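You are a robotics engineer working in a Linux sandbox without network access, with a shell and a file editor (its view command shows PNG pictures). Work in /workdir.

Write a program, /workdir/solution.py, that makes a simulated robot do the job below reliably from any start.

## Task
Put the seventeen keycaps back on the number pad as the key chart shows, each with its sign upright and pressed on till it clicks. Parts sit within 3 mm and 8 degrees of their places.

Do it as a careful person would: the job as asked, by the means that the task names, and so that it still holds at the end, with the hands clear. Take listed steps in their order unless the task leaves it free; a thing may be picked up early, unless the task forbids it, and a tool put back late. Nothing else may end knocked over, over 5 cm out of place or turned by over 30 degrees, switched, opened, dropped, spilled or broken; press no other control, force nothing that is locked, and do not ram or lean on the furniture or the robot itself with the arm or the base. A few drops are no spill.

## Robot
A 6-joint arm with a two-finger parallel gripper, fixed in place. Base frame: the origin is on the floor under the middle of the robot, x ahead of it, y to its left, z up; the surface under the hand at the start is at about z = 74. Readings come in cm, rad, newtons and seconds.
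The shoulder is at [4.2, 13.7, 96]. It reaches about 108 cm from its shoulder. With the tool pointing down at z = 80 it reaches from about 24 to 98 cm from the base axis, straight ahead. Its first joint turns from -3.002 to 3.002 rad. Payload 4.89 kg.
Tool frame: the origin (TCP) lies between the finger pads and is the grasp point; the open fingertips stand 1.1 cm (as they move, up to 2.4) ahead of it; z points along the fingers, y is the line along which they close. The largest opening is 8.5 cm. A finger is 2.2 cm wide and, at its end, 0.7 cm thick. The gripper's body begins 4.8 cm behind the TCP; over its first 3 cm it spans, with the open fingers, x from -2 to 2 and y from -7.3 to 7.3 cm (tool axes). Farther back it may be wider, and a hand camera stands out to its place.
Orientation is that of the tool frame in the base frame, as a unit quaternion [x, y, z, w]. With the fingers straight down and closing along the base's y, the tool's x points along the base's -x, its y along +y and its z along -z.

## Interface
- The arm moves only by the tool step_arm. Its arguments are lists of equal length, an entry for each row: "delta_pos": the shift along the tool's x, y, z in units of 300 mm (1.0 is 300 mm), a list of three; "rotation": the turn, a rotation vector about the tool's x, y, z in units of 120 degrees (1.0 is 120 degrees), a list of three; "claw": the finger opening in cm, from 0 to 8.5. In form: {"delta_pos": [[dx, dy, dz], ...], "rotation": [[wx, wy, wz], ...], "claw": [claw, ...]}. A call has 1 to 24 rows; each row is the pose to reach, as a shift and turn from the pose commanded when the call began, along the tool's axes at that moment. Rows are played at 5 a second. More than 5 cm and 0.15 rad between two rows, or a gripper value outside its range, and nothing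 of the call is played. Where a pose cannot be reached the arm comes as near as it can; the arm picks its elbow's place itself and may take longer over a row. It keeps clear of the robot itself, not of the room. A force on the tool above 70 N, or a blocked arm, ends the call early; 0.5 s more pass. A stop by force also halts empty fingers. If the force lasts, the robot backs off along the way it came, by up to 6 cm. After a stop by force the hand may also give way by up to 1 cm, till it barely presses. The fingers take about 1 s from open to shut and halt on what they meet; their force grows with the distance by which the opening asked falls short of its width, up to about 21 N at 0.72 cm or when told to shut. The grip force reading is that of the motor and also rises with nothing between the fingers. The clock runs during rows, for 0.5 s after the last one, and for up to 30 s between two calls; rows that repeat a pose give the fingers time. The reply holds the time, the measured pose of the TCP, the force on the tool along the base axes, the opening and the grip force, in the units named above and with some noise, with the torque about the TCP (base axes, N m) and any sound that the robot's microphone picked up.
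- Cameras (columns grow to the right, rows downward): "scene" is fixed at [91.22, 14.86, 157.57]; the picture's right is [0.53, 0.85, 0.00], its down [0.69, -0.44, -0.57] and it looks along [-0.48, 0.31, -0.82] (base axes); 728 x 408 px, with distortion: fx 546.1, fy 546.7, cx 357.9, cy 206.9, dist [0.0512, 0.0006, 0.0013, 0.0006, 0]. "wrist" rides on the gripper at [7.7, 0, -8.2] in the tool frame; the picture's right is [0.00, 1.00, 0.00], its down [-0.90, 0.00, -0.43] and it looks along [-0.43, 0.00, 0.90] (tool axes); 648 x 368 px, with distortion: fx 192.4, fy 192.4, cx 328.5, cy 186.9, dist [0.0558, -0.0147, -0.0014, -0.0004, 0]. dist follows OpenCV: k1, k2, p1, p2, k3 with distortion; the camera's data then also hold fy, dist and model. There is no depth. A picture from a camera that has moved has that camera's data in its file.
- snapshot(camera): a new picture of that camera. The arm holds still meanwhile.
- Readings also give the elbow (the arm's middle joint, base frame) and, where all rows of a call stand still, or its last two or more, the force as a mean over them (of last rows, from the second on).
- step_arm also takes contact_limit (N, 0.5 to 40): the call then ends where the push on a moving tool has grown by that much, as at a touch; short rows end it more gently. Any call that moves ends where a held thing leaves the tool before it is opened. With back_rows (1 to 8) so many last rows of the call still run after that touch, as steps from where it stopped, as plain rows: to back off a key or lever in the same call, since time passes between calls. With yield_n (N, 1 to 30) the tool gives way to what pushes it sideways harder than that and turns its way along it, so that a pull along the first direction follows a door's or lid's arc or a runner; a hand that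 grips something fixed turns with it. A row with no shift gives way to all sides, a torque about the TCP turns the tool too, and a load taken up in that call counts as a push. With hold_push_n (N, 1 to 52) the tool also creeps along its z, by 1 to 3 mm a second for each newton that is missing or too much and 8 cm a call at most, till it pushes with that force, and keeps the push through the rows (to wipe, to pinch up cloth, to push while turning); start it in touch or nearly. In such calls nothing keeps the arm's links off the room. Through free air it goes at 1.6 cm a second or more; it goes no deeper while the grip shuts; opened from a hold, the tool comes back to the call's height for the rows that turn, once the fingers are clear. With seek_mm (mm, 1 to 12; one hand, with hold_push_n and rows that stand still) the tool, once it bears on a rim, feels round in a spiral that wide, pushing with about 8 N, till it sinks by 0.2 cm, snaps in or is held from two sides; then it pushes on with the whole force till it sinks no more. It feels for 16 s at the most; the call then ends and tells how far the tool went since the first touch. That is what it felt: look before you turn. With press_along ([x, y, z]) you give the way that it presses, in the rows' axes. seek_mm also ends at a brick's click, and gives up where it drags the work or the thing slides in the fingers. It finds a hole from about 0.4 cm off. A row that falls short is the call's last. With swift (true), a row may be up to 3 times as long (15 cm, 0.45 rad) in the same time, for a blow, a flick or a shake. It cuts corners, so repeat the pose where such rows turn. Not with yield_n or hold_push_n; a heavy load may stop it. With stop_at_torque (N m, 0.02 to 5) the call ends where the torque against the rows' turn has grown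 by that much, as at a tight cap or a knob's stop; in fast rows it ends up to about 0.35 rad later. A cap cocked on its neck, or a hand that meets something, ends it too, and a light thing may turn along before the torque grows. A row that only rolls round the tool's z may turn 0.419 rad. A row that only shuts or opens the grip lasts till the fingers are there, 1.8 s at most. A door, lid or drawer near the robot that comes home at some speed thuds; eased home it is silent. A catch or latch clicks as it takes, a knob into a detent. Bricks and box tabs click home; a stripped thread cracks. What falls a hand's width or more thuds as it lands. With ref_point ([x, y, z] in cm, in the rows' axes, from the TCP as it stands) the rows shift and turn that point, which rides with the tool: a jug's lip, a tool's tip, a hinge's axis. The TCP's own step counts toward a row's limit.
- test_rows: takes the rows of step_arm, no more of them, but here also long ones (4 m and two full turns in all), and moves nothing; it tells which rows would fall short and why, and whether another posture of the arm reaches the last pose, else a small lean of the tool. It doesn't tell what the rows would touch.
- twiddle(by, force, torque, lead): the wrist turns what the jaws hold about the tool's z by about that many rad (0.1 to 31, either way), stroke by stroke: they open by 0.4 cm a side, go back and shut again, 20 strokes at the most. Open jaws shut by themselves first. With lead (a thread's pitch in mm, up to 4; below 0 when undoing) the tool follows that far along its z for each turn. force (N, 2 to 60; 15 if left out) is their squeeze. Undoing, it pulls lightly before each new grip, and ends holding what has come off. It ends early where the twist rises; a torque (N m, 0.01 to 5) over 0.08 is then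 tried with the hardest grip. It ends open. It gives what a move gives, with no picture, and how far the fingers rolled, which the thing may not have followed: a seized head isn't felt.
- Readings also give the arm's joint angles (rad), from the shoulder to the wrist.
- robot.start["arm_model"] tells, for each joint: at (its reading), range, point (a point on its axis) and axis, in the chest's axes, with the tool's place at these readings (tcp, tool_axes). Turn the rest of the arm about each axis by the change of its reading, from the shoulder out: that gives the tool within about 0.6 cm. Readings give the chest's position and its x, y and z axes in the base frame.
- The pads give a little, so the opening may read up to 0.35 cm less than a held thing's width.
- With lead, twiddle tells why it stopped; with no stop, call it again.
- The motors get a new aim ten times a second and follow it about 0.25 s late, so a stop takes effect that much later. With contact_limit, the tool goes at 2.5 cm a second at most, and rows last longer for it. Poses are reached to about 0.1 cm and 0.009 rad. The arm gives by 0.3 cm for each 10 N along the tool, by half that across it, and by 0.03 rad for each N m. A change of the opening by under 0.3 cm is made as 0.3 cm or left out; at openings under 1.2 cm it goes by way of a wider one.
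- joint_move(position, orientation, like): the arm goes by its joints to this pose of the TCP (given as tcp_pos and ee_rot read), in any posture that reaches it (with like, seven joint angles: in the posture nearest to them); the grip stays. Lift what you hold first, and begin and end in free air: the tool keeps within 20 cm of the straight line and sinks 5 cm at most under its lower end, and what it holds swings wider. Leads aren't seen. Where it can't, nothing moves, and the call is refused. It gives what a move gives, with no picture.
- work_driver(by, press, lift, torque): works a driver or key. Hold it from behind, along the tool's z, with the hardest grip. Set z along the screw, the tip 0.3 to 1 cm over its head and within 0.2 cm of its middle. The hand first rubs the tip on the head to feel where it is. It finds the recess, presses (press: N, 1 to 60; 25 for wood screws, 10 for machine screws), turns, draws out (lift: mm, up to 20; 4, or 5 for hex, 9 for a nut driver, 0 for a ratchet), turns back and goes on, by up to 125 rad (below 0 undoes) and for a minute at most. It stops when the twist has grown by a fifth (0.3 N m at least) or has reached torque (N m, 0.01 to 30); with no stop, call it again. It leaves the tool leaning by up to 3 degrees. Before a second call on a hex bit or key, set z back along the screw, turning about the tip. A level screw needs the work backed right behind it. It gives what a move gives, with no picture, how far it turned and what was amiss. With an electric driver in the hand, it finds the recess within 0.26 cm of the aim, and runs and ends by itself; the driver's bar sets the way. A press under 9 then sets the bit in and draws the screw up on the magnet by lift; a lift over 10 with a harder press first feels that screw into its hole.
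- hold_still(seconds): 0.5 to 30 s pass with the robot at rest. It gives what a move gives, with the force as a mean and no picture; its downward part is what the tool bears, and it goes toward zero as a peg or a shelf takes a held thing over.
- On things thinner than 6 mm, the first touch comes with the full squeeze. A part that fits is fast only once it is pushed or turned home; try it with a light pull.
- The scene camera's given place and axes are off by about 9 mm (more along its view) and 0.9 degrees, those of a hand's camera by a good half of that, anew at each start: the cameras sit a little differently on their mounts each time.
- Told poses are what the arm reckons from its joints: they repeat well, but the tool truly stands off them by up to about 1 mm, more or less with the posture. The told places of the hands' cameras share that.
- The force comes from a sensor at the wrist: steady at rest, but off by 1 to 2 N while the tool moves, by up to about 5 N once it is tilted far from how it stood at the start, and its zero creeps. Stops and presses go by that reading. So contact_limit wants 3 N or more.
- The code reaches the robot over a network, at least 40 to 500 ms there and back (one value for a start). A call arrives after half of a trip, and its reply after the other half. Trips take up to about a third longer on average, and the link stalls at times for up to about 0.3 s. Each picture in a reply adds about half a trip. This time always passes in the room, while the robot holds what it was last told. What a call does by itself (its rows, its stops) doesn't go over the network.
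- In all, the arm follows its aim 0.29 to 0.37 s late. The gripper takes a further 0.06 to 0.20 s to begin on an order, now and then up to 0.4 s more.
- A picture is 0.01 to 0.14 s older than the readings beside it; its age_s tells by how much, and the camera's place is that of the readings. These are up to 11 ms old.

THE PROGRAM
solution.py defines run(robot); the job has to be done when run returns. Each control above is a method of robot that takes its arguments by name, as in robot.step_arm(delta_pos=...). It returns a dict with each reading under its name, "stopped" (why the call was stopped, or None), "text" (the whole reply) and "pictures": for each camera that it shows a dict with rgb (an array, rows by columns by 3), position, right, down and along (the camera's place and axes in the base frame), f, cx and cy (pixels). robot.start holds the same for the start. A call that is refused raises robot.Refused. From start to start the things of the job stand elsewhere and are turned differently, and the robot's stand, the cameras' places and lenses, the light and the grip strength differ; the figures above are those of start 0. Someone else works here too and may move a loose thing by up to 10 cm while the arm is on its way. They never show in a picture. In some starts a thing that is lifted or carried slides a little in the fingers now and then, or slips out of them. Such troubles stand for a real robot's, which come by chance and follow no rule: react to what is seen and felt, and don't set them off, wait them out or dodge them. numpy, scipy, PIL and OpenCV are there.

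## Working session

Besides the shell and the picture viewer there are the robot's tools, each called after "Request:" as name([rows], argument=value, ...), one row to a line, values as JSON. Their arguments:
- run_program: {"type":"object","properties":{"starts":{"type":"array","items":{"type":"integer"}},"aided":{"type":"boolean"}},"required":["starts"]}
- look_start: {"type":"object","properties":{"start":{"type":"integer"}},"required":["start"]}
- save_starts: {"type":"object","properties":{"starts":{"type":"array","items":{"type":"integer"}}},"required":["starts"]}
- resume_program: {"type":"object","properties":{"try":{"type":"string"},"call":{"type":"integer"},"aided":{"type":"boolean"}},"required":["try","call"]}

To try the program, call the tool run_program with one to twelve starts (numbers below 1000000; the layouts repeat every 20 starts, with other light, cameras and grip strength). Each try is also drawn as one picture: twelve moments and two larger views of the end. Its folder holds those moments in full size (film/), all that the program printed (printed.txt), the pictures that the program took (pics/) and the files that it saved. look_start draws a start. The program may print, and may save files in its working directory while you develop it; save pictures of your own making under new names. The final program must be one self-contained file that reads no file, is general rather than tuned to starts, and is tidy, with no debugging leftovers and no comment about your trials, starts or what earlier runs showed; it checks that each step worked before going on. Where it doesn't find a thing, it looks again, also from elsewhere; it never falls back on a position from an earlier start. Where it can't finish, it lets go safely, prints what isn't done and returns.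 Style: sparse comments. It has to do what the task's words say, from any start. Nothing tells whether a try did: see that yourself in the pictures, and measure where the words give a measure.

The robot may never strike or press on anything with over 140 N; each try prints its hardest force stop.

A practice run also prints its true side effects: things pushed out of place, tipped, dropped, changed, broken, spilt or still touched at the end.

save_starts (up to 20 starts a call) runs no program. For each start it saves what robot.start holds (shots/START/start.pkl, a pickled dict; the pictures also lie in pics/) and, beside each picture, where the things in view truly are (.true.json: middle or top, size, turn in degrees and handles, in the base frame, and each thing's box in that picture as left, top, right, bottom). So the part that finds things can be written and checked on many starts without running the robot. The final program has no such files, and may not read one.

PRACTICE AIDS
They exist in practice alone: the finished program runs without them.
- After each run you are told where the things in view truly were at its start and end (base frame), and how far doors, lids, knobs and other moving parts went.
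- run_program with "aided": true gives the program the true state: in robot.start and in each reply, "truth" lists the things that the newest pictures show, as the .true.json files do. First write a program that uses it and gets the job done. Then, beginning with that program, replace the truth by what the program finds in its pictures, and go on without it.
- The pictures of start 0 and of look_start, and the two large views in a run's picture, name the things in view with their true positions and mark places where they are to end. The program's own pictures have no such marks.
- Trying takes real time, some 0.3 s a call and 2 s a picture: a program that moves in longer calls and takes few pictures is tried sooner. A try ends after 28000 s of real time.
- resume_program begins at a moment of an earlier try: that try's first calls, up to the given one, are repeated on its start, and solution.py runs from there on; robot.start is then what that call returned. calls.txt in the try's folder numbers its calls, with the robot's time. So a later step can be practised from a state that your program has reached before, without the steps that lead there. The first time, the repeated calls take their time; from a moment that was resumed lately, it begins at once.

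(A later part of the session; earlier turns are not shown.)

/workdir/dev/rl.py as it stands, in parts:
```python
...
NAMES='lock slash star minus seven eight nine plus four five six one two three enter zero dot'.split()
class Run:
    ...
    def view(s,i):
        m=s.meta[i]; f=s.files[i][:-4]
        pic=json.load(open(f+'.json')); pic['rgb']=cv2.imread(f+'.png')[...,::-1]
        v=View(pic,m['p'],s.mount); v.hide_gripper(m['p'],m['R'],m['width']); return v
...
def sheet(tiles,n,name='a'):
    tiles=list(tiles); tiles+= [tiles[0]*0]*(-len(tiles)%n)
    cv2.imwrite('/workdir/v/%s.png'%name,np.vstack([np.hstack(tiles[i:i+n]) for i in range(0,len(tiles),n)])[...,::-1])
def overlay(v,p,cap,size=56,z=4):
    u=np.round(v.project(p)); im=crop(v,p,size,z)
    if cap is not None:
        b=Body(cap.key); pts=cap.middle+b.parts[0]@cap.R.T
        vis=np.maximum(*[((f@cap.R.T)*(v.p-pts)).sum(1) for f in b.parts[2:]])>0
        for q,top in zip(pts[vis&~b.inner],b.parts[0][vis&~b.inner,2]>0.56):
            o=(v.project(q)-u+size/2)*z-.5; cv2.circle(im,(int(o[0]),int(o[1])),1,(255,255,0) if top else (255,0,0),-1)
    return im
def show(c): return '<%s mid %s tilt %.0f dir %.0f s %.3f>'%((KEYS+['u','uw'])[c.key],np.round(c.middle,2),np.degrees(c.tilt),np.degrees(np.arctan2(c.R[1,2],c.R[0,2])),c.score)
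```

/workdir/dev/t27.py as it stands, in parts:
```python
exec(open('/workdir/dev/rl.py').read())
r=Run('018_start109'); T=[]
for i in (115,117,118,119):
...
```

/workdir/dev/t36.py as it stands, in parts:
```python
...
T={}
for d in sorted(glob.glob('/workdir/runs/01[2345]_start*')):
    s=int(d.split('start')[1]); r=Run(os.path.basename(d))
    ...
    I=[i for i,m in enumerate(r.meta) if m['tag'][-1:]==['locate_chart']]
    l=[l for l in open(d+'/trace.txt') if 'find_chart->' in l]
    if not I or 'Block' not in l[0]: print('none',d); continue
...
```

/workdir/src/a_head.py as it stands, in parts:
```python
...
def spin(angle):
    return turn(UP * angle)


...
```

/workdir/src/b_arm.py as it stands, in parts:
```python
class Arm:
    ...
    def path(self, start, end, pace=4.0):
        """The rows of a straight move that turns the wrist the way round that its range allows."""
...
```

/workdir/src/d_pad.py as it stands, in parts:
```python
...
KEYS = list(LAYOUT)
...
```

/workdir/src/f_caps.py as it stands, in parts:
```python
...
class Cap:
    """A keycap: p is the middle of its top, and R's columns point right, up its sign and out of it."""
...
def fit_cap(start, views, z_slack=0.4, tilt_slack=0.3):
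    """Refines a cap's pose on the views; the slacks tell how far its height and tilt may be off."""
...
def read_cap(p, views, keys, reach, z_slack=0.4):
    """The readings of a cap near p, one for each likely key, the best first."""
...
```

View /workdir/v/a.png

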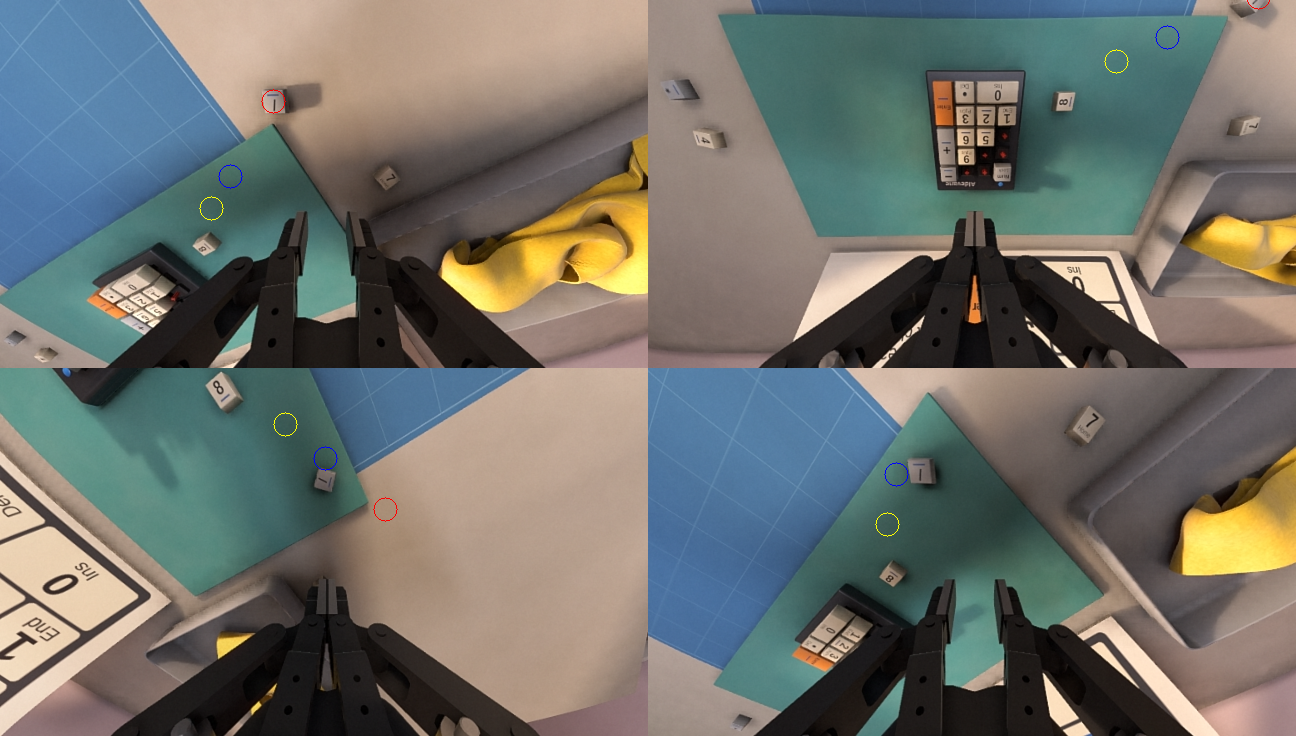

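```bash
cd /workdir && cat > dev/t37.py <<'E'
exec(open('/workdir/dev/rl.py').read())
import re
C=[];n=0
for d in sorted(glob.glob('/workdir/runs/01[2345]_start*')):
    L=open(d+'/trace.txt').read().split('\n'); V=[];tr=None
    for i,l in enumerate(L):
        if l.startswith('  examine  '): V=[]; lead=l
        if m:=re.match(r'    v(\d+) truth (\w+) keycap \[(.*?)\] (\S+) (\S+)',l): V.append(int(m[1])); tr=(m[2],np.array(eval('['+m[3]+']')),float(m[5]))
        if (m:=re.match(r'  examine-> <(.*?) \[(.*?)\] tilt (\S+) ',l)) and V and NAMES[KEYS.index(m[1])]==tr[0]:
            n+=1; p=np.array(m[2].split(),float)
            C.append((os.path.basename(d),V,KEYS.index(m[1]),p,float(m[3]),tr))
            if abs(float(m[3])-tr[2])>7: print(d[-11:],V,m[1],p,m[3],tr[1:])
print(n,sum(c[4]>0 for c in C)); pickle.dump(C,open('/workdir/dev/exam.pkl','wb'))
r=Run('018_start109'); T=[]
for I,P in (((115,116),[-3.2,60.2,75.2]),((119,120),[2,64.1,75.5])):
    V=[r.view(i) for i in I]; c=read_cap(np.array(P),V,[1],1.3)[0]; lv=fit_cap(Cap(1,c.p,spin(c.yaw)),V,0.4,0.001); fr=fit_cap(lv,V)
    print(show(c),c.p,show(lv),lv.p,show(fr),[v.p-P for v in V])
    T+=[overlay(v,np.array(P),x,50,4) for v in V for x in (c,lv)]
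sheet(T,4)
E
python3 dev/t37.py
```

```text
/012_start1 [37, 38] 1 [58.62 52.48 75.6 ] 37 (array([58.6, 52.5, 75.1]), 0.0)
013_start19 [282, 283] / [24.41 37.22 75.02] 19 (array([24.4, 37.2, 74.6]), 0.0)
/013_start2 [184, 185] / [24.66 40.29 75.15] 15 (array([24.7, 40.3, 74.6]), 0.0)
/013_start3 [220, 221] / [29.76 42.81 75.13] 11 (array([29.7, 42.8, 74.6]), 0.0)
/013_start3 [236, 237] / [47.07 62.89 78.89] 34 (array([47.1, 62.8, 78.3]), 0.0)
/013_start4 [175, 176] / [12.41 49.19 75.11] 13 (array([12.5, 49.2, 74.6]), 0.0)
/013_start9 [93, 94] 3 [19.09 67.16 78.98] 12 (array([19.2, 67.2, 78.3]), 0.0)
/013_start9 [151, 152] Num Lock [ 6.79 88.92 75.99] 4 (array([ 9.4, 77.4, 75.3]), 95.0)
/013_start9 [154, 155] Num Lock [ 6.02 88.5  75.23] 0 (array([ 9.4, 77.4, 75.3]), 95.0)
/013_start9 [157, 158, 159] Num Lock [ 4.84 88.51 75.34] 28 (array([ 9.4, 77.4, 75.3]), 95.0)
/013_start9 [161, 162] Num Lock [ 5.85 88.92 76.84] 1 (array([ 9.4, 77.4, 75.3]), 95.0)
/013_start9 [171, 172] / [-3.29 60.13 75.24] 12 (array([-3.2, 60.2, 74.6]), 0.0)
014_start11 [151, 152] / [ 59.3  -53.23  75.08] 32 (array([ 59.2, -53.2,  74.6]), 0.0)
014_start14 [160, 161] / [12.94 45.47 75.04] 16 (array([12.9, 45.5, 74.6]), 0.0)
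/014_start8 [203, 204] / [17.87 42.45 75.01] 15 (array([17.9, 42.4, 74.6]), 0.0)
/014_start8 [329, 330] Num Lock [20.8  61.35 76.42] 54 (array([38.8, 57.6, 75.3]), 95.0)
015_start23 [207, 208] / [29.66 42.83 75.14] 11 (array([29.7, 42.8, 74.6]), 0.0)
015_start39 [209, 210] / [24.39 37.24 75.05] 12 (array([24.4, 37.2, 74.6]), 0.0)
863 125
</ mid [-3.37 60.24 74.57] tilt 10 dir -50 s 0.955> [-3.304 60.164 75.135] </ mid [-3.3  60.17 74.58] tilt 0 dir -44 s 0.956> [-3.298 60.165 75.153] </ mid [-3.37 60.21 74.58] tilt 8 dir -34 s 0.954> [array([-3.876,  1.432, 16.202]), array([ 3.829, -3.219, 16.136])]
</ mid [ 1.83 64.47 75.18] tilt 40 dir -55 s 0.898> [ 2.04  64.169 75.622] </ mid [ 2.05 64.17 75.07] tilt 0 dir -160 s 0.945> [ 2.049 64.168 75.641] </ mid [ 2.06 64.17 75.06] tilt 2 dir 177 s 0.946> [array([-3.253,  2.442, 15.82 ]), array([ 2.929, -4.26 , 15.804])]
```

View /workdir/v/a.png

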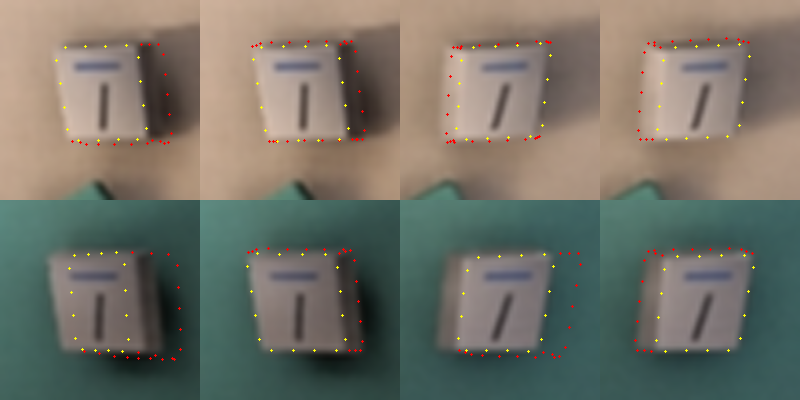

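```bash
cd /workdir && ls && wc -l src/*.py && cat src/i_job.py
```

```text
dev
pics
runs
shots
solution.py
src
start0
v
   63 src/a_head.py
  120 src/b_arm.py
  126 src/c_view.py
   99 src/d_pad.py
   34 src/e_signs.py
  269 src/f_caps.py
   96 src/f_shape.py
  131 src/g_room.py
   57 src/h_grasp.py
  583 src/i_job.py
 1578 total


SURE = 0.8


class Stuck(Exception):
    """The job cannot go on."""


class Job:
    def __init__(self, robot):
        self.robot, self.arm = robot, Arm(robot)
        self.mount = self.pad = self.chart = self.holding = None
        self.seated, self.leads, self.tries = set(), {}, [0] * len(KEYS)
        self.failed_grasps, self.unread, self.duds = [], [], []
        self.sweep = self.rounds = 0
        self.jostled = False

    @property
    def missing(self):
        return [key for key in range(len(KEYS)) if key not in self.seated]

    @property
    def unfound(self):
        return [key for key in self.missing if key not in self.leads or self.leads[key].score < SURE]

    @property
    def far(self):
        """The heading of the pad's far side."""
        return self.pad.yaw + math.pi / 2

    # Looking and moving

    def look(self):
        arm = self.arm
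        view = View(self.robot.snapshot(camera="wrist")["pictures"]["wrist"], arm.p, self.mount)
        view.hide_gripper(arm.p, arm.R, arm.width)
        if self.holding:
            view.hide(self.holding.held(arm.p, arm.R).outline())
        return view

    def chart_gap(self, p, R):
        return self.chart.gap(gripper_points(p, R, 3.0)) if self.chart else 9.0

    def allows(self, p, R):
        return self.chart_gap(p, R) > 1.0 and self.arm.solve(p, R) is not None

    def obstacles(self, place):
        """The pad and the loose caps round a place."""
        caps = [lead.block() for lead in self.leads.values() if 1 < flat_distance(lead.middle, place) < 9]
        return caps + (self.pad.blocks(self.seated) if self.pad.covers(place, 9) else [])

    def raised(self, p, R, height=FREE_AIR, along=UP, least=0.0):
        """A position moved along a line till the hand and what it holds are this high over the board."""
        points = self.holding.outline(p, R) if self.holding else gripper_points(p, R, 3.0)
        return p + along * max(least, (self.pad.p[2] + height - points[:, 2].min()) / along[2])

    def travel(self, p, R, claw=None):
        """Goes from one pose in free air to another, round the chart where it is in the way."""
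        arm = self.arm
        least = min(0.8, self.chart_gap(arm.p, arm.R) - 0.2, self.chart_gap(p, R) - 0.2)
        for detour in (0, 2, 4, 7, 11):
            away = detour * (UP - heading(self.far))
            stops = [(arm.p, arm.R)] + [(arm.p + away, arm.R), (p + away, R)] * bool(detour) + [(p, R)]
            if all(self.chart_gap(*pose) > least for leg in zip(stops, stops[1:]) for pose in arm.path(*leg)):
                break
        return all(arm.move(*stop, claw=claw) for stop in stops[1:]) and np.linalg.norm(arm.p - p) < 0.5

    def look_from(self, target, offset, yaw=None, back=0.0):
        """A view of a place from about this offset, with the hand as near this yaw as can be; else None."""
        yaw = tilt_and_yaw(self.arm.R)[1] if yaw is None else yaw
        inward = unit(at_height(self.pad.p - 10 * heading(self.far) - target, 0))
        options = itertools.product((0, 4, 8, 13), (0, 0.3, 0.6), np.arange(-5, 7) * math.pi / 6)
        for shift, lean, change in sorted(options, key=lambda o: 0.8 * o[0] + 4 * o[1] + abs(o[2])):
            R = hand(yaw + change, lean)
            p = self.raised(target + offset + shift * inward - back * heading(yaw + change) - R @ CAMERA, R, LOOK_HEIGHT)
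            x, y, z = (target - p) @ R - CAMERA
            if -0.42 * z < x < 0.1 * z and abs(y) < 1.15 * z and self.allows(p, R) and self.travel(p, R):
                return self.look()
        return None

    def look_at_pad(self, pad, distance, yaw=None):
        return self.look_from(pad.p + STEM_SEEN * UP, distance * UP, yaw, 0.19 * distance)

    def withdraw(self, height=FREE_AIR):
        """Backs out along the fingers into free air."""
        arm = self.arm
        p = self.raised(arm.p, arm.R, height, -arm.R[:, 2], 0.5)
        for _ in range(3):
            arm.move(p, pace=1.5)
            if arm.p[2] > p[2] - 0.2:
                return

    # Getting to know the place

    def find_pad(self):
        arm = self.arm
        views = [View(picture) for picture in self.robot.start["pictures"].values()]
        high = max(arm.p[2], TABLE_Z + 30)
        home = at_height(arm.p, high)
        for glance in range(7):
            guesses, tried = sorted((guess for view in views for guess in pad_guesses(view)), key=lambda guess: -guess[0]), []
            while guesses and len(tried) < 3:
                place = guesses.pop(0)[1]
                R = hand(arm.bearing(place) + 0.4 * glance)
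                p = at_height(place - 4 * R[:, 0], TABLE_Z + 15)
                if any(flat_distance(place, other) < 3 for other in tried) or arm.solve(p, R) is None:
                    continue
                tried.append(place)
                arm.move(at_height(arm.p, high), claw=0.0)
                arm.move(at_height(p, high), R)
                arm.move(p, R, contact_limit=TOUCH)
                view = self.look()
                match = match_stems(stems_in(view, TABLE_Z + BOARD_THICKNESS + STEM_SEEN)[0], range(len(KEYS)), 0.15)
                if match:
                    self.pad = Pad(match[0] - STEM_SEEN * UP, match[1])
                    return
                guesses = pad_guesses(view)[:1] + guesses
            arm.move(at_height(arm.p, high))
            arm.move(home, hand(arm.bearing(home) + (-1) ** glance * 0.8 * ((glance + 1) // 2), 0.3))
            views = [self.look(), View(self.robot.snapshot(camera="scene")["pictures"]["scene"])]
        raise Stuck("the number pad was not found")

    def calibrate_camera(self):
        """Finds the camera's mount from the stems, and the board's height by touch."""
        sightings = []
        for change, ahead, aside, height in ((0, 3, -7, 8.5), (0, 3, 7, 8.5), (0, -2, 0, 7.5),
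                                             (-1.4, 3, 0, 7.5), (1.4, 3, 0, 7.5), (2.8, 2, 0, 7.5)):
            yaw = self.far + change
            p = self.pad.p + ahead * heading(yaw) + aside * self.pad.R[:, 0] + height * UP
            R = next((hand(yaw + extra) for extra in (0, 0.4) if self.allows(p, hand(yaw + extra))), None)
            if R is None or not self.travel(p, R, 8.5):
                continue
            view = self.look()
            points, pixels = stems_in(view, self.pad.p[2] + STEM_SEEN)
            match = match_stems(points, range(len(KEYS)), 0.15)
            if match:
                sightings.append((view, match[2], pixels[match[3]]))
        for touched in (False, True) if len(sightings) >= 5 else ():
            self.mount, middle, yaw, error = calibrate(sightings, self.pad.p + STEM_SEEN * UP, self.pad.yaw)
            if error > 0.35:
                break
            self.pad = Pad(middle - STEM_SEEN * UP, yaw)
            if touched:
                return True
            self.pad = Pad(at_height(middle, self.touch_board()), yaw)
        self.mount = None
        return False

    def spots_on_board(self):
        self.arm.claw = self.arm.claw if self.holding else 0.0
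        view = self.look_from(self.pad.p - 3 * heading(self.far), 21 * UP, self.far)
        return free_spots(view, self.pad) if view else []

    def touch_board(self):
        arm, R = self.arm, hand(self.far)
        for spot in self.spots_on_board()[:3]:
            p = spot + tip_reach(0) * UP
            if self.allows(p, R) and self.travel(self.raised(p, R), R):
                arm.move(p + 1.6 * UP, R, contact_limit=TOUCH)
                felt = []
                for _ in range(2):
                    if not arm.move(p - 1.5 * UP, R, pace=0.2, contact_limit=TOUCH):
                        arm.move(arm.p - 0.2 * UP)
                        felt.append(arm.p[2] - tip_reach(0))
                    arm.move(arm.p + 0.9 * UP)
                self.withdraw()
                if len(felt) == 2 and np.ptp(felt) < 0.15 and abs(felt[0] - spot[2]) < 1.0:
                    return np.mean(felt)
        return self.pad.p[2]

    def locate_chart(self):
        pad, views = self.pad, []
        for lean in (0.95, 0.6):
            R = hand(self.far, lean)
            places = [pad.p + pad.R @ [aside, 0, 24 * lean] for aside in (4, -4)]
            if all(self.allows(p, R) for p in places):
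                self.travel(pad.p + 14 * UP, hand(self.far), 0.0)
                views = [self.look() for p in places if self.travel(p, R)]
                break
        assumed = Block(pad.p + pad.R @ [0, 16.5, 0], pad.R @ turn([1.05, 0, 0]), [24, 28, 0.5])
        self.chart = len(views) == 2 and find_chart(views, pad) or assumed

    def follow_pad(self):
        """Finds the pad anew round its last place; True if it has moved."""
        for change, distance in ((0, 19), (1.5, 19), (-1.5, 19), (3, 24)):
            view = self.look_at_pad(self.pad, distance, self.far + change)
            pad = view and self.pad.sought(view, self.seated)
            view = pad and self.look_at_pad(pad, 13)
            pad = view and pad.sought(view, self.seated)
            if pad:
                moved = not pad.is_at(self.pad, range(len(KEYS)))
                self.pad, self.jostled = pad, False
                return moved
        raise Stuck("the number pad was lost from sight")

    def pad_stays(self, view, keys=range(len(KEYS))):
        pad, agreeing, others = self.pad.sighted(view, self.seated)
        if len(others) > 0.2 * len(agreeing) + 1:
            pad = self.pad.sought(view, self.seated)
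        return pad is not None and pad.is_at(self.pad, keys)

    # Finding the caps

    def keep(self, cap):
        self.leads[cap.key] = Cap(cap.key, cap.p, cap.R, max(cap.score, SURE + 0.08))

    def note(self, readings):
        """Keeps the likeliest reading of a loose cap as the lead to its key."""
        for cap in readings:
            rivals = [lead for lead in self.leads.values() if lead.key == cap.key or flat_distance(lead.p, cap.p) < 1.5]
            doubted = any(flat_distance(cap.p, dud) < 3 for dud in self.duds)
            if cap.score < max(SURE if doubted else 0.65, readings[0].score - 0.05):
                return
            if cap.key not in self.seated and all(cap.score > lead.score for lead in rivals):
                for lead in rivals:
                    del self.leads[lead.key]
                self.leads[cap.key] = cap
                return

    def scan(self, view):
        """Notes the upright caps in a view, and whatever else might be a cap."""
        z, read = self.pad.p[2] + CAP_HEIGHT - 0.15, []

        def on_chart(p):
            return self.chart.gap(p + np.outer(np.linspace(0, 0.8, 20), view.p - p)) < 0.3

        for p in lumps(view, z):
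            if self.pad.covers(p, 0.5) or on_chart(p) or any(flat_distance(p, cap.p) < 2.2 for cap in read):
                continue
            readings = read_cap(p, [view], range(len(KEYS)), 1.9, z_slack=0.05)
            read += [cap for cap in readings[:1] if cap.score > 0.88]
            for cap in readings:
                cap.score -= 0.004 * flat_distance(cap.p, view.p)
            self.note(readings)
        rest = view.without(self.leads.values())
        rest.hide(self.pad.p + box((-4.3, 4.3), (-5.4, 6.6), (0, CLICKED_TOP - 0.6)) @ self.pad.R.T)
        self.unread += [blob for blob in blobs(rest, z + 0.2) if not on_chart(blob[1])]

    def scan_pad(self):
        view = self.look_at_pad(self.pad, 15)
        if view and not self.pad_stays(view):
            self.follow_pad()
            view = self.look()
        if view:
            for key in self.missing:
                cap = fit_cap(self.pad.cap(key), [view], 0.01, 0.05)
                self.note([cap] * self.rests_on_stem(cap))
            self.unread += self.pad.strays(view.without(self.leads.values()), self.seated)

    def read_unread(self, near, count, wanted):
        """Has a closer look at the likeliest things that showed no sign from above, till the wanted keys are found."""
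        things, self.unread, visited = self.unread, [], []
        for _, p in sorted(things, key=lambda thing: 0.008 * flat_distance(thing[1], near) - thing[0]):
            wanted = [key for key in wanted if key in self.unfound]
            known = visited + self.duds + [lead.middle for lead in self.leads.values()]
            if wanted and len(visited) < count and all(flat_distance(p, other) > 1.3 for other in known):
                visited.append(p)
                cap = self.circle(p, wanted + self.unfound)
                if cap:
                    self.keep(cap)

    def search_near(self, place, key):
        """Looks round the place where a cap was lost."""
        self.arm.claw, self.unread = 0.0, []
        for change in (0, 2.6):
            view = self.look_from(at_height(place, self.pad.p[2] + 1), 18 * UP, tilt_and_yaw(self.arm.R)[1] + change)
            if view:
                self.scan(view)
            if key not in self.unfound:
                return
        if self.pad.covers(place, 6):
            self.scan_pad()
        self.read_unread(place, 3, [key])

    def survey(self):
        """Looks over the table round the pad, farther out and from other sides in later sweeps."""
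        self.arm.claw, self.unread, sweep = 0.0, [], self.sweep
        self.duds = self.duds if sweep % 3 else []
        if sweep:
            self.scan_pad()
        columns, rows = ((-24, 0, 24), (-20, -7, 6)) if sweep % 2 == 0 else ((-38, -13, 13, 38), (-30, -14, 0, 13))
        for i, y in enumerate(rows):
            for x in columns[::-1 if i % 2 else 1]:
                view = self.look_from(self.pad.p + self.pad.R @ [x, y, 1], 19 * UP, self.far + 1.3 * (sweep // 2))
                if view:
                    self.scan(view)
                if sweep and not self.unfound:
                    return
        if sweep:
            self.read_unread(self.pad.p, 6, self.unfound)

    def accepted(self, readings, views, least, margin):
        """The loose cap that readings from several sides leave no doubt about, or None."""
        loose = [cap for cap in readings if all(self.pad.cap(key).block().gap(cap.middle[None]) > 0 for key in self.seated)]
        if not loose or loose[0].sights < 2 or loose[0].score < least:
            return None
        if any(flat_distance(rival.p, loose[0].p) < 1.2 and rival.score > loose[0].score - margin for rival in loose[1:]):
            return None
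        cap = fit_cap(loose[0], views)
        if not -1.0 < cap.outline()[:, 2].min() - self.pad.p[2] < 3.9:
            return None
        levels = self.pad.p[2] + CAP_HEIGHT + np.array([0, -BOARD_THICKNESS, CLICKED_TOP])
        level = levels[abs(levels - cap.p[2]).argmin()]
        if cap.tilt > 0.18 or abs(level - cap.p[2]) > 0.2:
            return cap
        flat = fit_cap(Cap(cap.key, at_height(cap.p, level), spin(cap.yaw)), views, 0.04, 0.001)
        return Cap(cap.key, flat.p, spin(flat.yaw), cap.score)

    def circle(self, place, keys):
        """Goes round a place to find a cap that lies any way up; if no sign shows, it is taken for one of the keys."""
        self.arm.claw, self.rounds = 0.0, self.rounds + 1
        first = self.far + 0.3 + 0.45 * (self.rounds % 3)
        views = [self.look_from(place, 14 * UP + 11 * heading(first + 1.55 * side)) for side in range(4)]
        views = [view for view in views if view]
        blocks = self.obstacles(place)

        def room(points):
            return np.min([block.gaps(points) for block in blocks] + [points[:, 2] - self.pad.p[2] + BOARD_THICKNESS], 0)

        shapes = {HALF[key].max(): key for key in reversed(keys)}.values() if len(views) > 2 else []
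        body = max((cap for key in shapes for cap in fit_body(key, place, views, room)), key=lambda cap: cap.score, default=None)
        if body is None or body.score < 0.49 - 0.015 * self.sweep:
            cap = self.accepted(read_cap(place, views, self.missing, 2.4, 1.0), views, 0.75, 0.04)
            self.duds += [] if cap or self.pad.covers(place, 1) else [place]
            return cap
        named = body.tilt < 0.6 and self.accepted(read_cap(body.p, views, self.missing, 0.4), views, 0.7, 0.04)
        return named or Cap(body.key, body.p, body.R)

    def examine(self, lead):
        """Reads an upright cap from close by, if it can be last from above its grasp; None if there is none."""
        level = Cap(lead.key, lead.p, spin(lead.yaw))
        grasp = self.choose_grasp(level)
        yaw = tilt_and_yaw(grasp.tool(level)[1])[1] if grasp else self.arm.bearing(lead.p)
        self.arm.claw = grasp.opening if grasp else 3.0
        views = [self.look_from(lead.p, 14 * UP + 4 * heading(yaw + math.pi / 2), yaw)]
        if grasp and grasp.fits_pad and lead.tilt < 0.25 and self.travel(*self.hover(level, grasp)):
            views.append(self.look())
        for change in (-1.6, 3.1, 0.4, None):
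            views = [view for view in views if view]
            readings = read_cap(lead.p, views, self.missing, 1.3) if len(views) > 1 else []
            cap = self.accepted(readings, views, 0.64, 0.04 if change else 0.0)
            if cap or change is None or len(views) > 2 and (not readings or readings[0].score < 0.5):
                return cap
            views.append(self.look_from(lead.p, 14 * UP + 5 * heading(yaw + change)))

    # Handling the caps

    def hover(self, cap, grasp):
        p, R = grasp.tool(cap)
        return self.raised(p, R, FREE_AIR, -R[:, 2], 2.5), R

    def choose_grasp(self, cap):
        """The grasp that has room and brings the cap nearest to the pad; None if none can be reached."""
        blocks = self.obstacles(cap.middle)
        floor = self.pad.p[2] - BOARD_THICKNESS * (cap.outline()[:, 2].min() < self.pad.p[2] - 0.25)
        best, best_cost = None, np.inf
        for grasp in grasps_for(cap.key):
            p, R = grasp.tool(cap)
            direct = grasp.fits_pad and cap.tilt < 1e-3
            cost = 0.3 * (grasp.width > 2) + 1.5 * (1 + R[2, 2]) + 0.5 * abs(grasp.shift) + 1.2 * (1 - grasp.play)
            cost += 0 if direct else 3 + 4 * (0.75 - grasp.bite) + 0.3 * abs(grasp.lean)
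            cost += 4 * sum(flat_distance(place, cap.p) < 0.6 and np.trace(other.T @ R) > 2.85 for place, other in self.failed_grasps)
            if R[2, 2] > -0.5 or cost >= best_cost:
                continue
            points, above = gripper_points(p, R, grasp.opening), self.hover(cap, grasp)
            room = min([block.gap(points) for block in blocks] + [points[:, 2].min() - floor])
            chart_room = min(self.chart.gap(points), self.chart_gap(*above))
            cost += 18 * max(0.22 - room, 0) + max(0.5 - room, 0) + 0.5 * max(3 - chart_room, 0) + 3 * grasp.landing()[1]
            cost += 6 * max(self.pad.p[2] + 0.1 - points[:, 2].min(), 0)
            if cost >= best_cost or chart_room < 0.4 or room < -0.55:
                continue
            here = self.arm.solve(p, R)
            if here is None or self.arm.solve(*above) is None:
                continue
            cost += 0.03 * abs(here[5] - self.arm.q[5])
            if direct:
                p, R = grasp.tool(self.pad.cap(cap.key))
                there = self.arm.solve(p, R)
                cost += 3 if there is None else 0.1 * abs(there[5] - here[5]) + 0.07 * (5 + R[:, 0] @ (p - self.pad.p))
            if cost < best_cost:
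                best, best_cost = grasp, cost
        return best

    def holds(self):
        return self.holding is not None and -0.5 < self.arm.width - self.holding.width < 0.35

    def pick(self, cap, grasp):
        arm, (p, R) = self.arm, grasp.tool(cap)
        self.jostled |= self.pad.covers(cap.p, 2.5)
        if self.travel(*self.hover(cap, grasp), grasp.opening) and arm.move(p, R, pace=0.5, contact_limit=TOUCH):
            arm.settle(p, R)
            arm.grip(0.0)
            self.holding = grasp
            if self.holds():
                return True
            self.holding = None
            arm.grip(grasp.opening)
        self.failed_grasps.append((cap.p, R))
        self.withdraw()
        return False

    def carry_height(self, p, R, least):
        """The lowest height of the tool at which the held cap passes over everything."""
        points = self.holding.outline(p, R)
        ground = np.where(self.pad.covers(points, 0.9), self.pad.p[2] + CLICKED_TOP, self.pad.p[2] + least)
        for lead in self.leads.values():
            near = np.linalg.norm((points - lead.middle)[:, :2], axis=1) < np.linalg.norm(HALF[lead.key]) + 0.9
            ground[near] = np.maximum(ground[near], lead.outline()[:, 2].max())
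        return p[2] + (ground + 0.45 - points[:, 2]).max()

    def carry(self, p, R):
        """Takes the held cap to above a pose, and keeps it low so that a slip does no harm."""
        arm = self.arm
        gap = min(0.8, self.chart_gap(arm.p, arm.R) - 0.2)
        for least in (0.0, FREE_AIR):
            for detour in (0, 3, 6, 10):
                stops = [(arm.p, arm.R), (arm.p - detour * heading(self.far), arm.R), (p, R)]
                poses = [pose for leg in zip(stops, stops[1:]) for pose in arm.path(*leg, 0.8)]
                rows = np.arange(len(poses))
                heights = (np.array([self.carry_height(*pose, least) for pose in poses]) - abs(rows[:, None] - rows)).max(1)
                poses = [(at_height(pose[0], z), pose[1]) for pose, z in zip(poses, heights)]
                if all(self.chart_gap(*pose) > gap for pose in poses):
                    break
            lifted = arm.move(at_height(arm.p, heights[0]), pace=0.5, contact_limit=15)
            if lifted and self.holds() and arm.follow(poses, contact_limit=6 if self.holding.fits_pad else 10):
                return self.holds()
            if not self.holds():
                break
        return False

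    def let_go(self):
        self.arm.grip(self.arm.width + 0.75)
        self.holding = None
        self.withdraw()

    def set_down(self, spots):
        """Lays the held cap on a free part of the board, as near upright as the grasp allows."""
        arm, grasp = self.arm, self.holding
        spots = sorted(spots, key=lambda spot: flat_distance(spot, arm.p) + 1.3 * flat_distance(spot, self.pad.p))
        hands = [hand(tilt_and_yaw(arm.R)[1] + change, grasp.landing()[0]) for change in (0, 0.8, -0.8, 1.6, -1.6, 2.4, -2.4, 3.1)]
        # A cap that lands on its side is to face away from the chart, where the hand has room to right it.
        hands.sort(key=lambda R: round(1.5 * grasp.held(0 * UP, R).R[:, 2] @ heading(self.far)))
        for R, spot in itertools.product(hands, spots[:4]):
            p = spot - at_height(grasp.held(0 * UP, R).middle, grasp.outline(0 * UP, R)[:, 2].min())
            clear = all(block.gap(gripper_points(p, R, grasp.width + 0.75)) > 0.5 for block in self.obstacles(spot))
            if self.holds() and clear and self.allows(p, R) and self.carry(p, R):
                arm.move(p - 0.2 * UP, R, pace=0.15, contact_limit=TOUCH)
                if self.holds():
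                    self.keep(grasp.held(arm.p, arm.R))
                    self.let_go()
                    return

    def place(self):
        """Lowers the held cap's socket over its stem and lets it drop on; False if that fails."""
        arm, grasp = self.arm, self.holding
        moved = True
        for _ in range(4):
            p, R = grasp.tool(self.pad.cap(grasp.key, RELEASE_TOP))
            if not self.allows(p, R) or not self.carry(p, R):
                return False
            if not moved or self.pad_stays(self.look(), [grasp.key]):
                break
            moved = self.follow_pad()
        for offset in (0, 0, 0.17, -0.17, 0.32, -0.32):
            aim = p + offset * R[:, 0]
            arm.move(aim + 1.05 * UP, R, contact_limit=TOUCH)
            arm.settle(aim + 1.05 * UP, R)
            arm.move(aim, R, pace=0.15, contact_limit=TOUCH)
            if not self.holds():
                break
            if arm.p[2] < p[2] + 0.42:
                self.let_go()
                return True
        return False

    def rests_on_stem(self, cap):
        meant = self.pad.cap(cap.key, RESTING_TOP)
        return (cap.score > 0.55 and flat_distance(cap.p, meant.p) < 0.22 and abs(cap.p[2] - meant.p[2]) < 0.3
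                and cap.tilt < 0.2 and abs(wrap(cap.yaw - meant.yaw)) < 0.11)

    def press(self, key):
        """Presses a resting cap with the shut fingers till it clicks."""
        arm, p = self.arm, self.pad.spot(key, RESTING_TOP + tip_reach(0))
        hands = [hand(self.pad.yaw + side * math.pi / 2) for side in range(4) if HALF[key][side % 2] == HALF[key].max()]
        R = max(hands, key=lambda R: R[:, 0] @ arm.R[:, 0] + 3 * self.allows(p, R))
        if not self.travel(self.raised(p, R), R, 0.0):
            return False
        arm.settle(self.raised(p, R), R)
        arm.heard = ""
        arm.move(p - 0.3 * UP, R, pace=0.15, contact_limit=TOUCH)
        for deeper in (0.5, 0.25, 0.25):
            if not arm.clicked and arm.p[2] < p[2] + 0.3:
                arm.move(at_height(p, arm.p[2] - deeper), R, pace=0.2)
        home = arm.clicked or arm.p[2] < p[2] - 0.7 * (RESTING_TOP - CLICKED_TOP)
        self.withdraw()
        return home

    def put_on(self, key):
        """One try at a key: each step is checked, and a cap that has gone astray is looked for."""
        if self.jostled:
            self.arm.claw = 0.0
            self.follow_pad()
        lead = self.leads.pop(key)
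        self.tries[key] += 1
        cap = lead.tilt < 0.6 and self.examine(lead) or self.circle(lead.middle, [key] + self.unfound)
        if cap is None:
            return self.search_near(lead.p, key)
        key = cap.key
        self.keep(cap)
        if not self.rests_on_stem(cap):
            grasp = self.choose_grasp(cap)
            direct = grasp and grasp.fits_pad and cap.tilt < 1e-3
            spots = self.spots_on_board() if grasp and not direct else []
            if grasp is None or not self.pick(cap, grasp):
                return
            del self.leads[key]
            if not (direct and self.place()):
                if self.holds():
                    self.set_down(spots or self.spots_on_board())
                if self.holds():
                    raise Stuck("there is no free place to set a keycap down")
                if self.holding:
                    place, self.holding = self.holding.held(self.arm.p, self.arm.R).p, None
                    self.withdraw(LOOK_HEIGHT)
                    self.search_near(place, key)
                return
            self.keep(self.pad.cap(key, RESTING_TOP))
            if not self.rests_on_stem(fit_cap(self.leads[key], [self.look()], 0.01, 0.15)):
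                return
        if self.press(key):
            self.seated.add(key)
            del self.leads[key]

    def review(self):
        """Looks over the pad; a key that is not seen in its place counts as missing again."""
        doubtful, self.arm.claw = set(self.seated), 0.0
        for change in (0, 1.6, -1.6):
            view = doubtful and self.look_at_pad(self.pad, 13, self.far + change)
            if view and not self.pad_stays(view):
                self.follow_pad()
                view = self.look()
            if view:
                doubtful = {key for key in doubtful if not self.rests_on_stem(fit_cap(self.pad.cap(key), [view], 0.01, 0.05))}
        self.seated -= doubtful

    def work(self):
        for _ in range(3):
            self.find_pad()
            if self.calibrate_camera():
                break
        else:
            raise Stuck("the hand's camera could not be calibrated on the pad")
        self.locate_chart()
        for self.sweep in range(6):
            self.survey()
            while due := [lead for lead in self.leads.values() if self.tries[lead.key] < 7 + 2 * self.sweep]:
                self.put_on(min(due, key=lambda lead: (self.tries[lead.key] // 5, flat_distance(lead.p, self.pad.p))).key)
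            if not self.missing or self.sweep > 1:
                self.review()
            if not self.missing:
                return

    def finish(self):
        arm = self.arm
        if self.holds():
            arm.move(at_height(arm.p, self.pad.p[2]), pace=0.5, contact_limit=TOUCH)
            self.let_go()
        arm.move(at_height(arm.p, max(arm.p[2], TABLE_Z + 18)))
        arm.grip(8.5)


def run(robot):
    job = Job(robot)
    try:
        job.work()
    except (Stuck, robot.Refused, np.linalg.LinAlgError, cv2.error) as trouble:
        print("Stopped:", trouble)
    job.finish()
    if job.missing:
        print("Not on the pad:", ", ".join(KEYS[key] for key in job.missing))
    else:
        print("All seventeen keycaps are on the pad and pressed home.")
```

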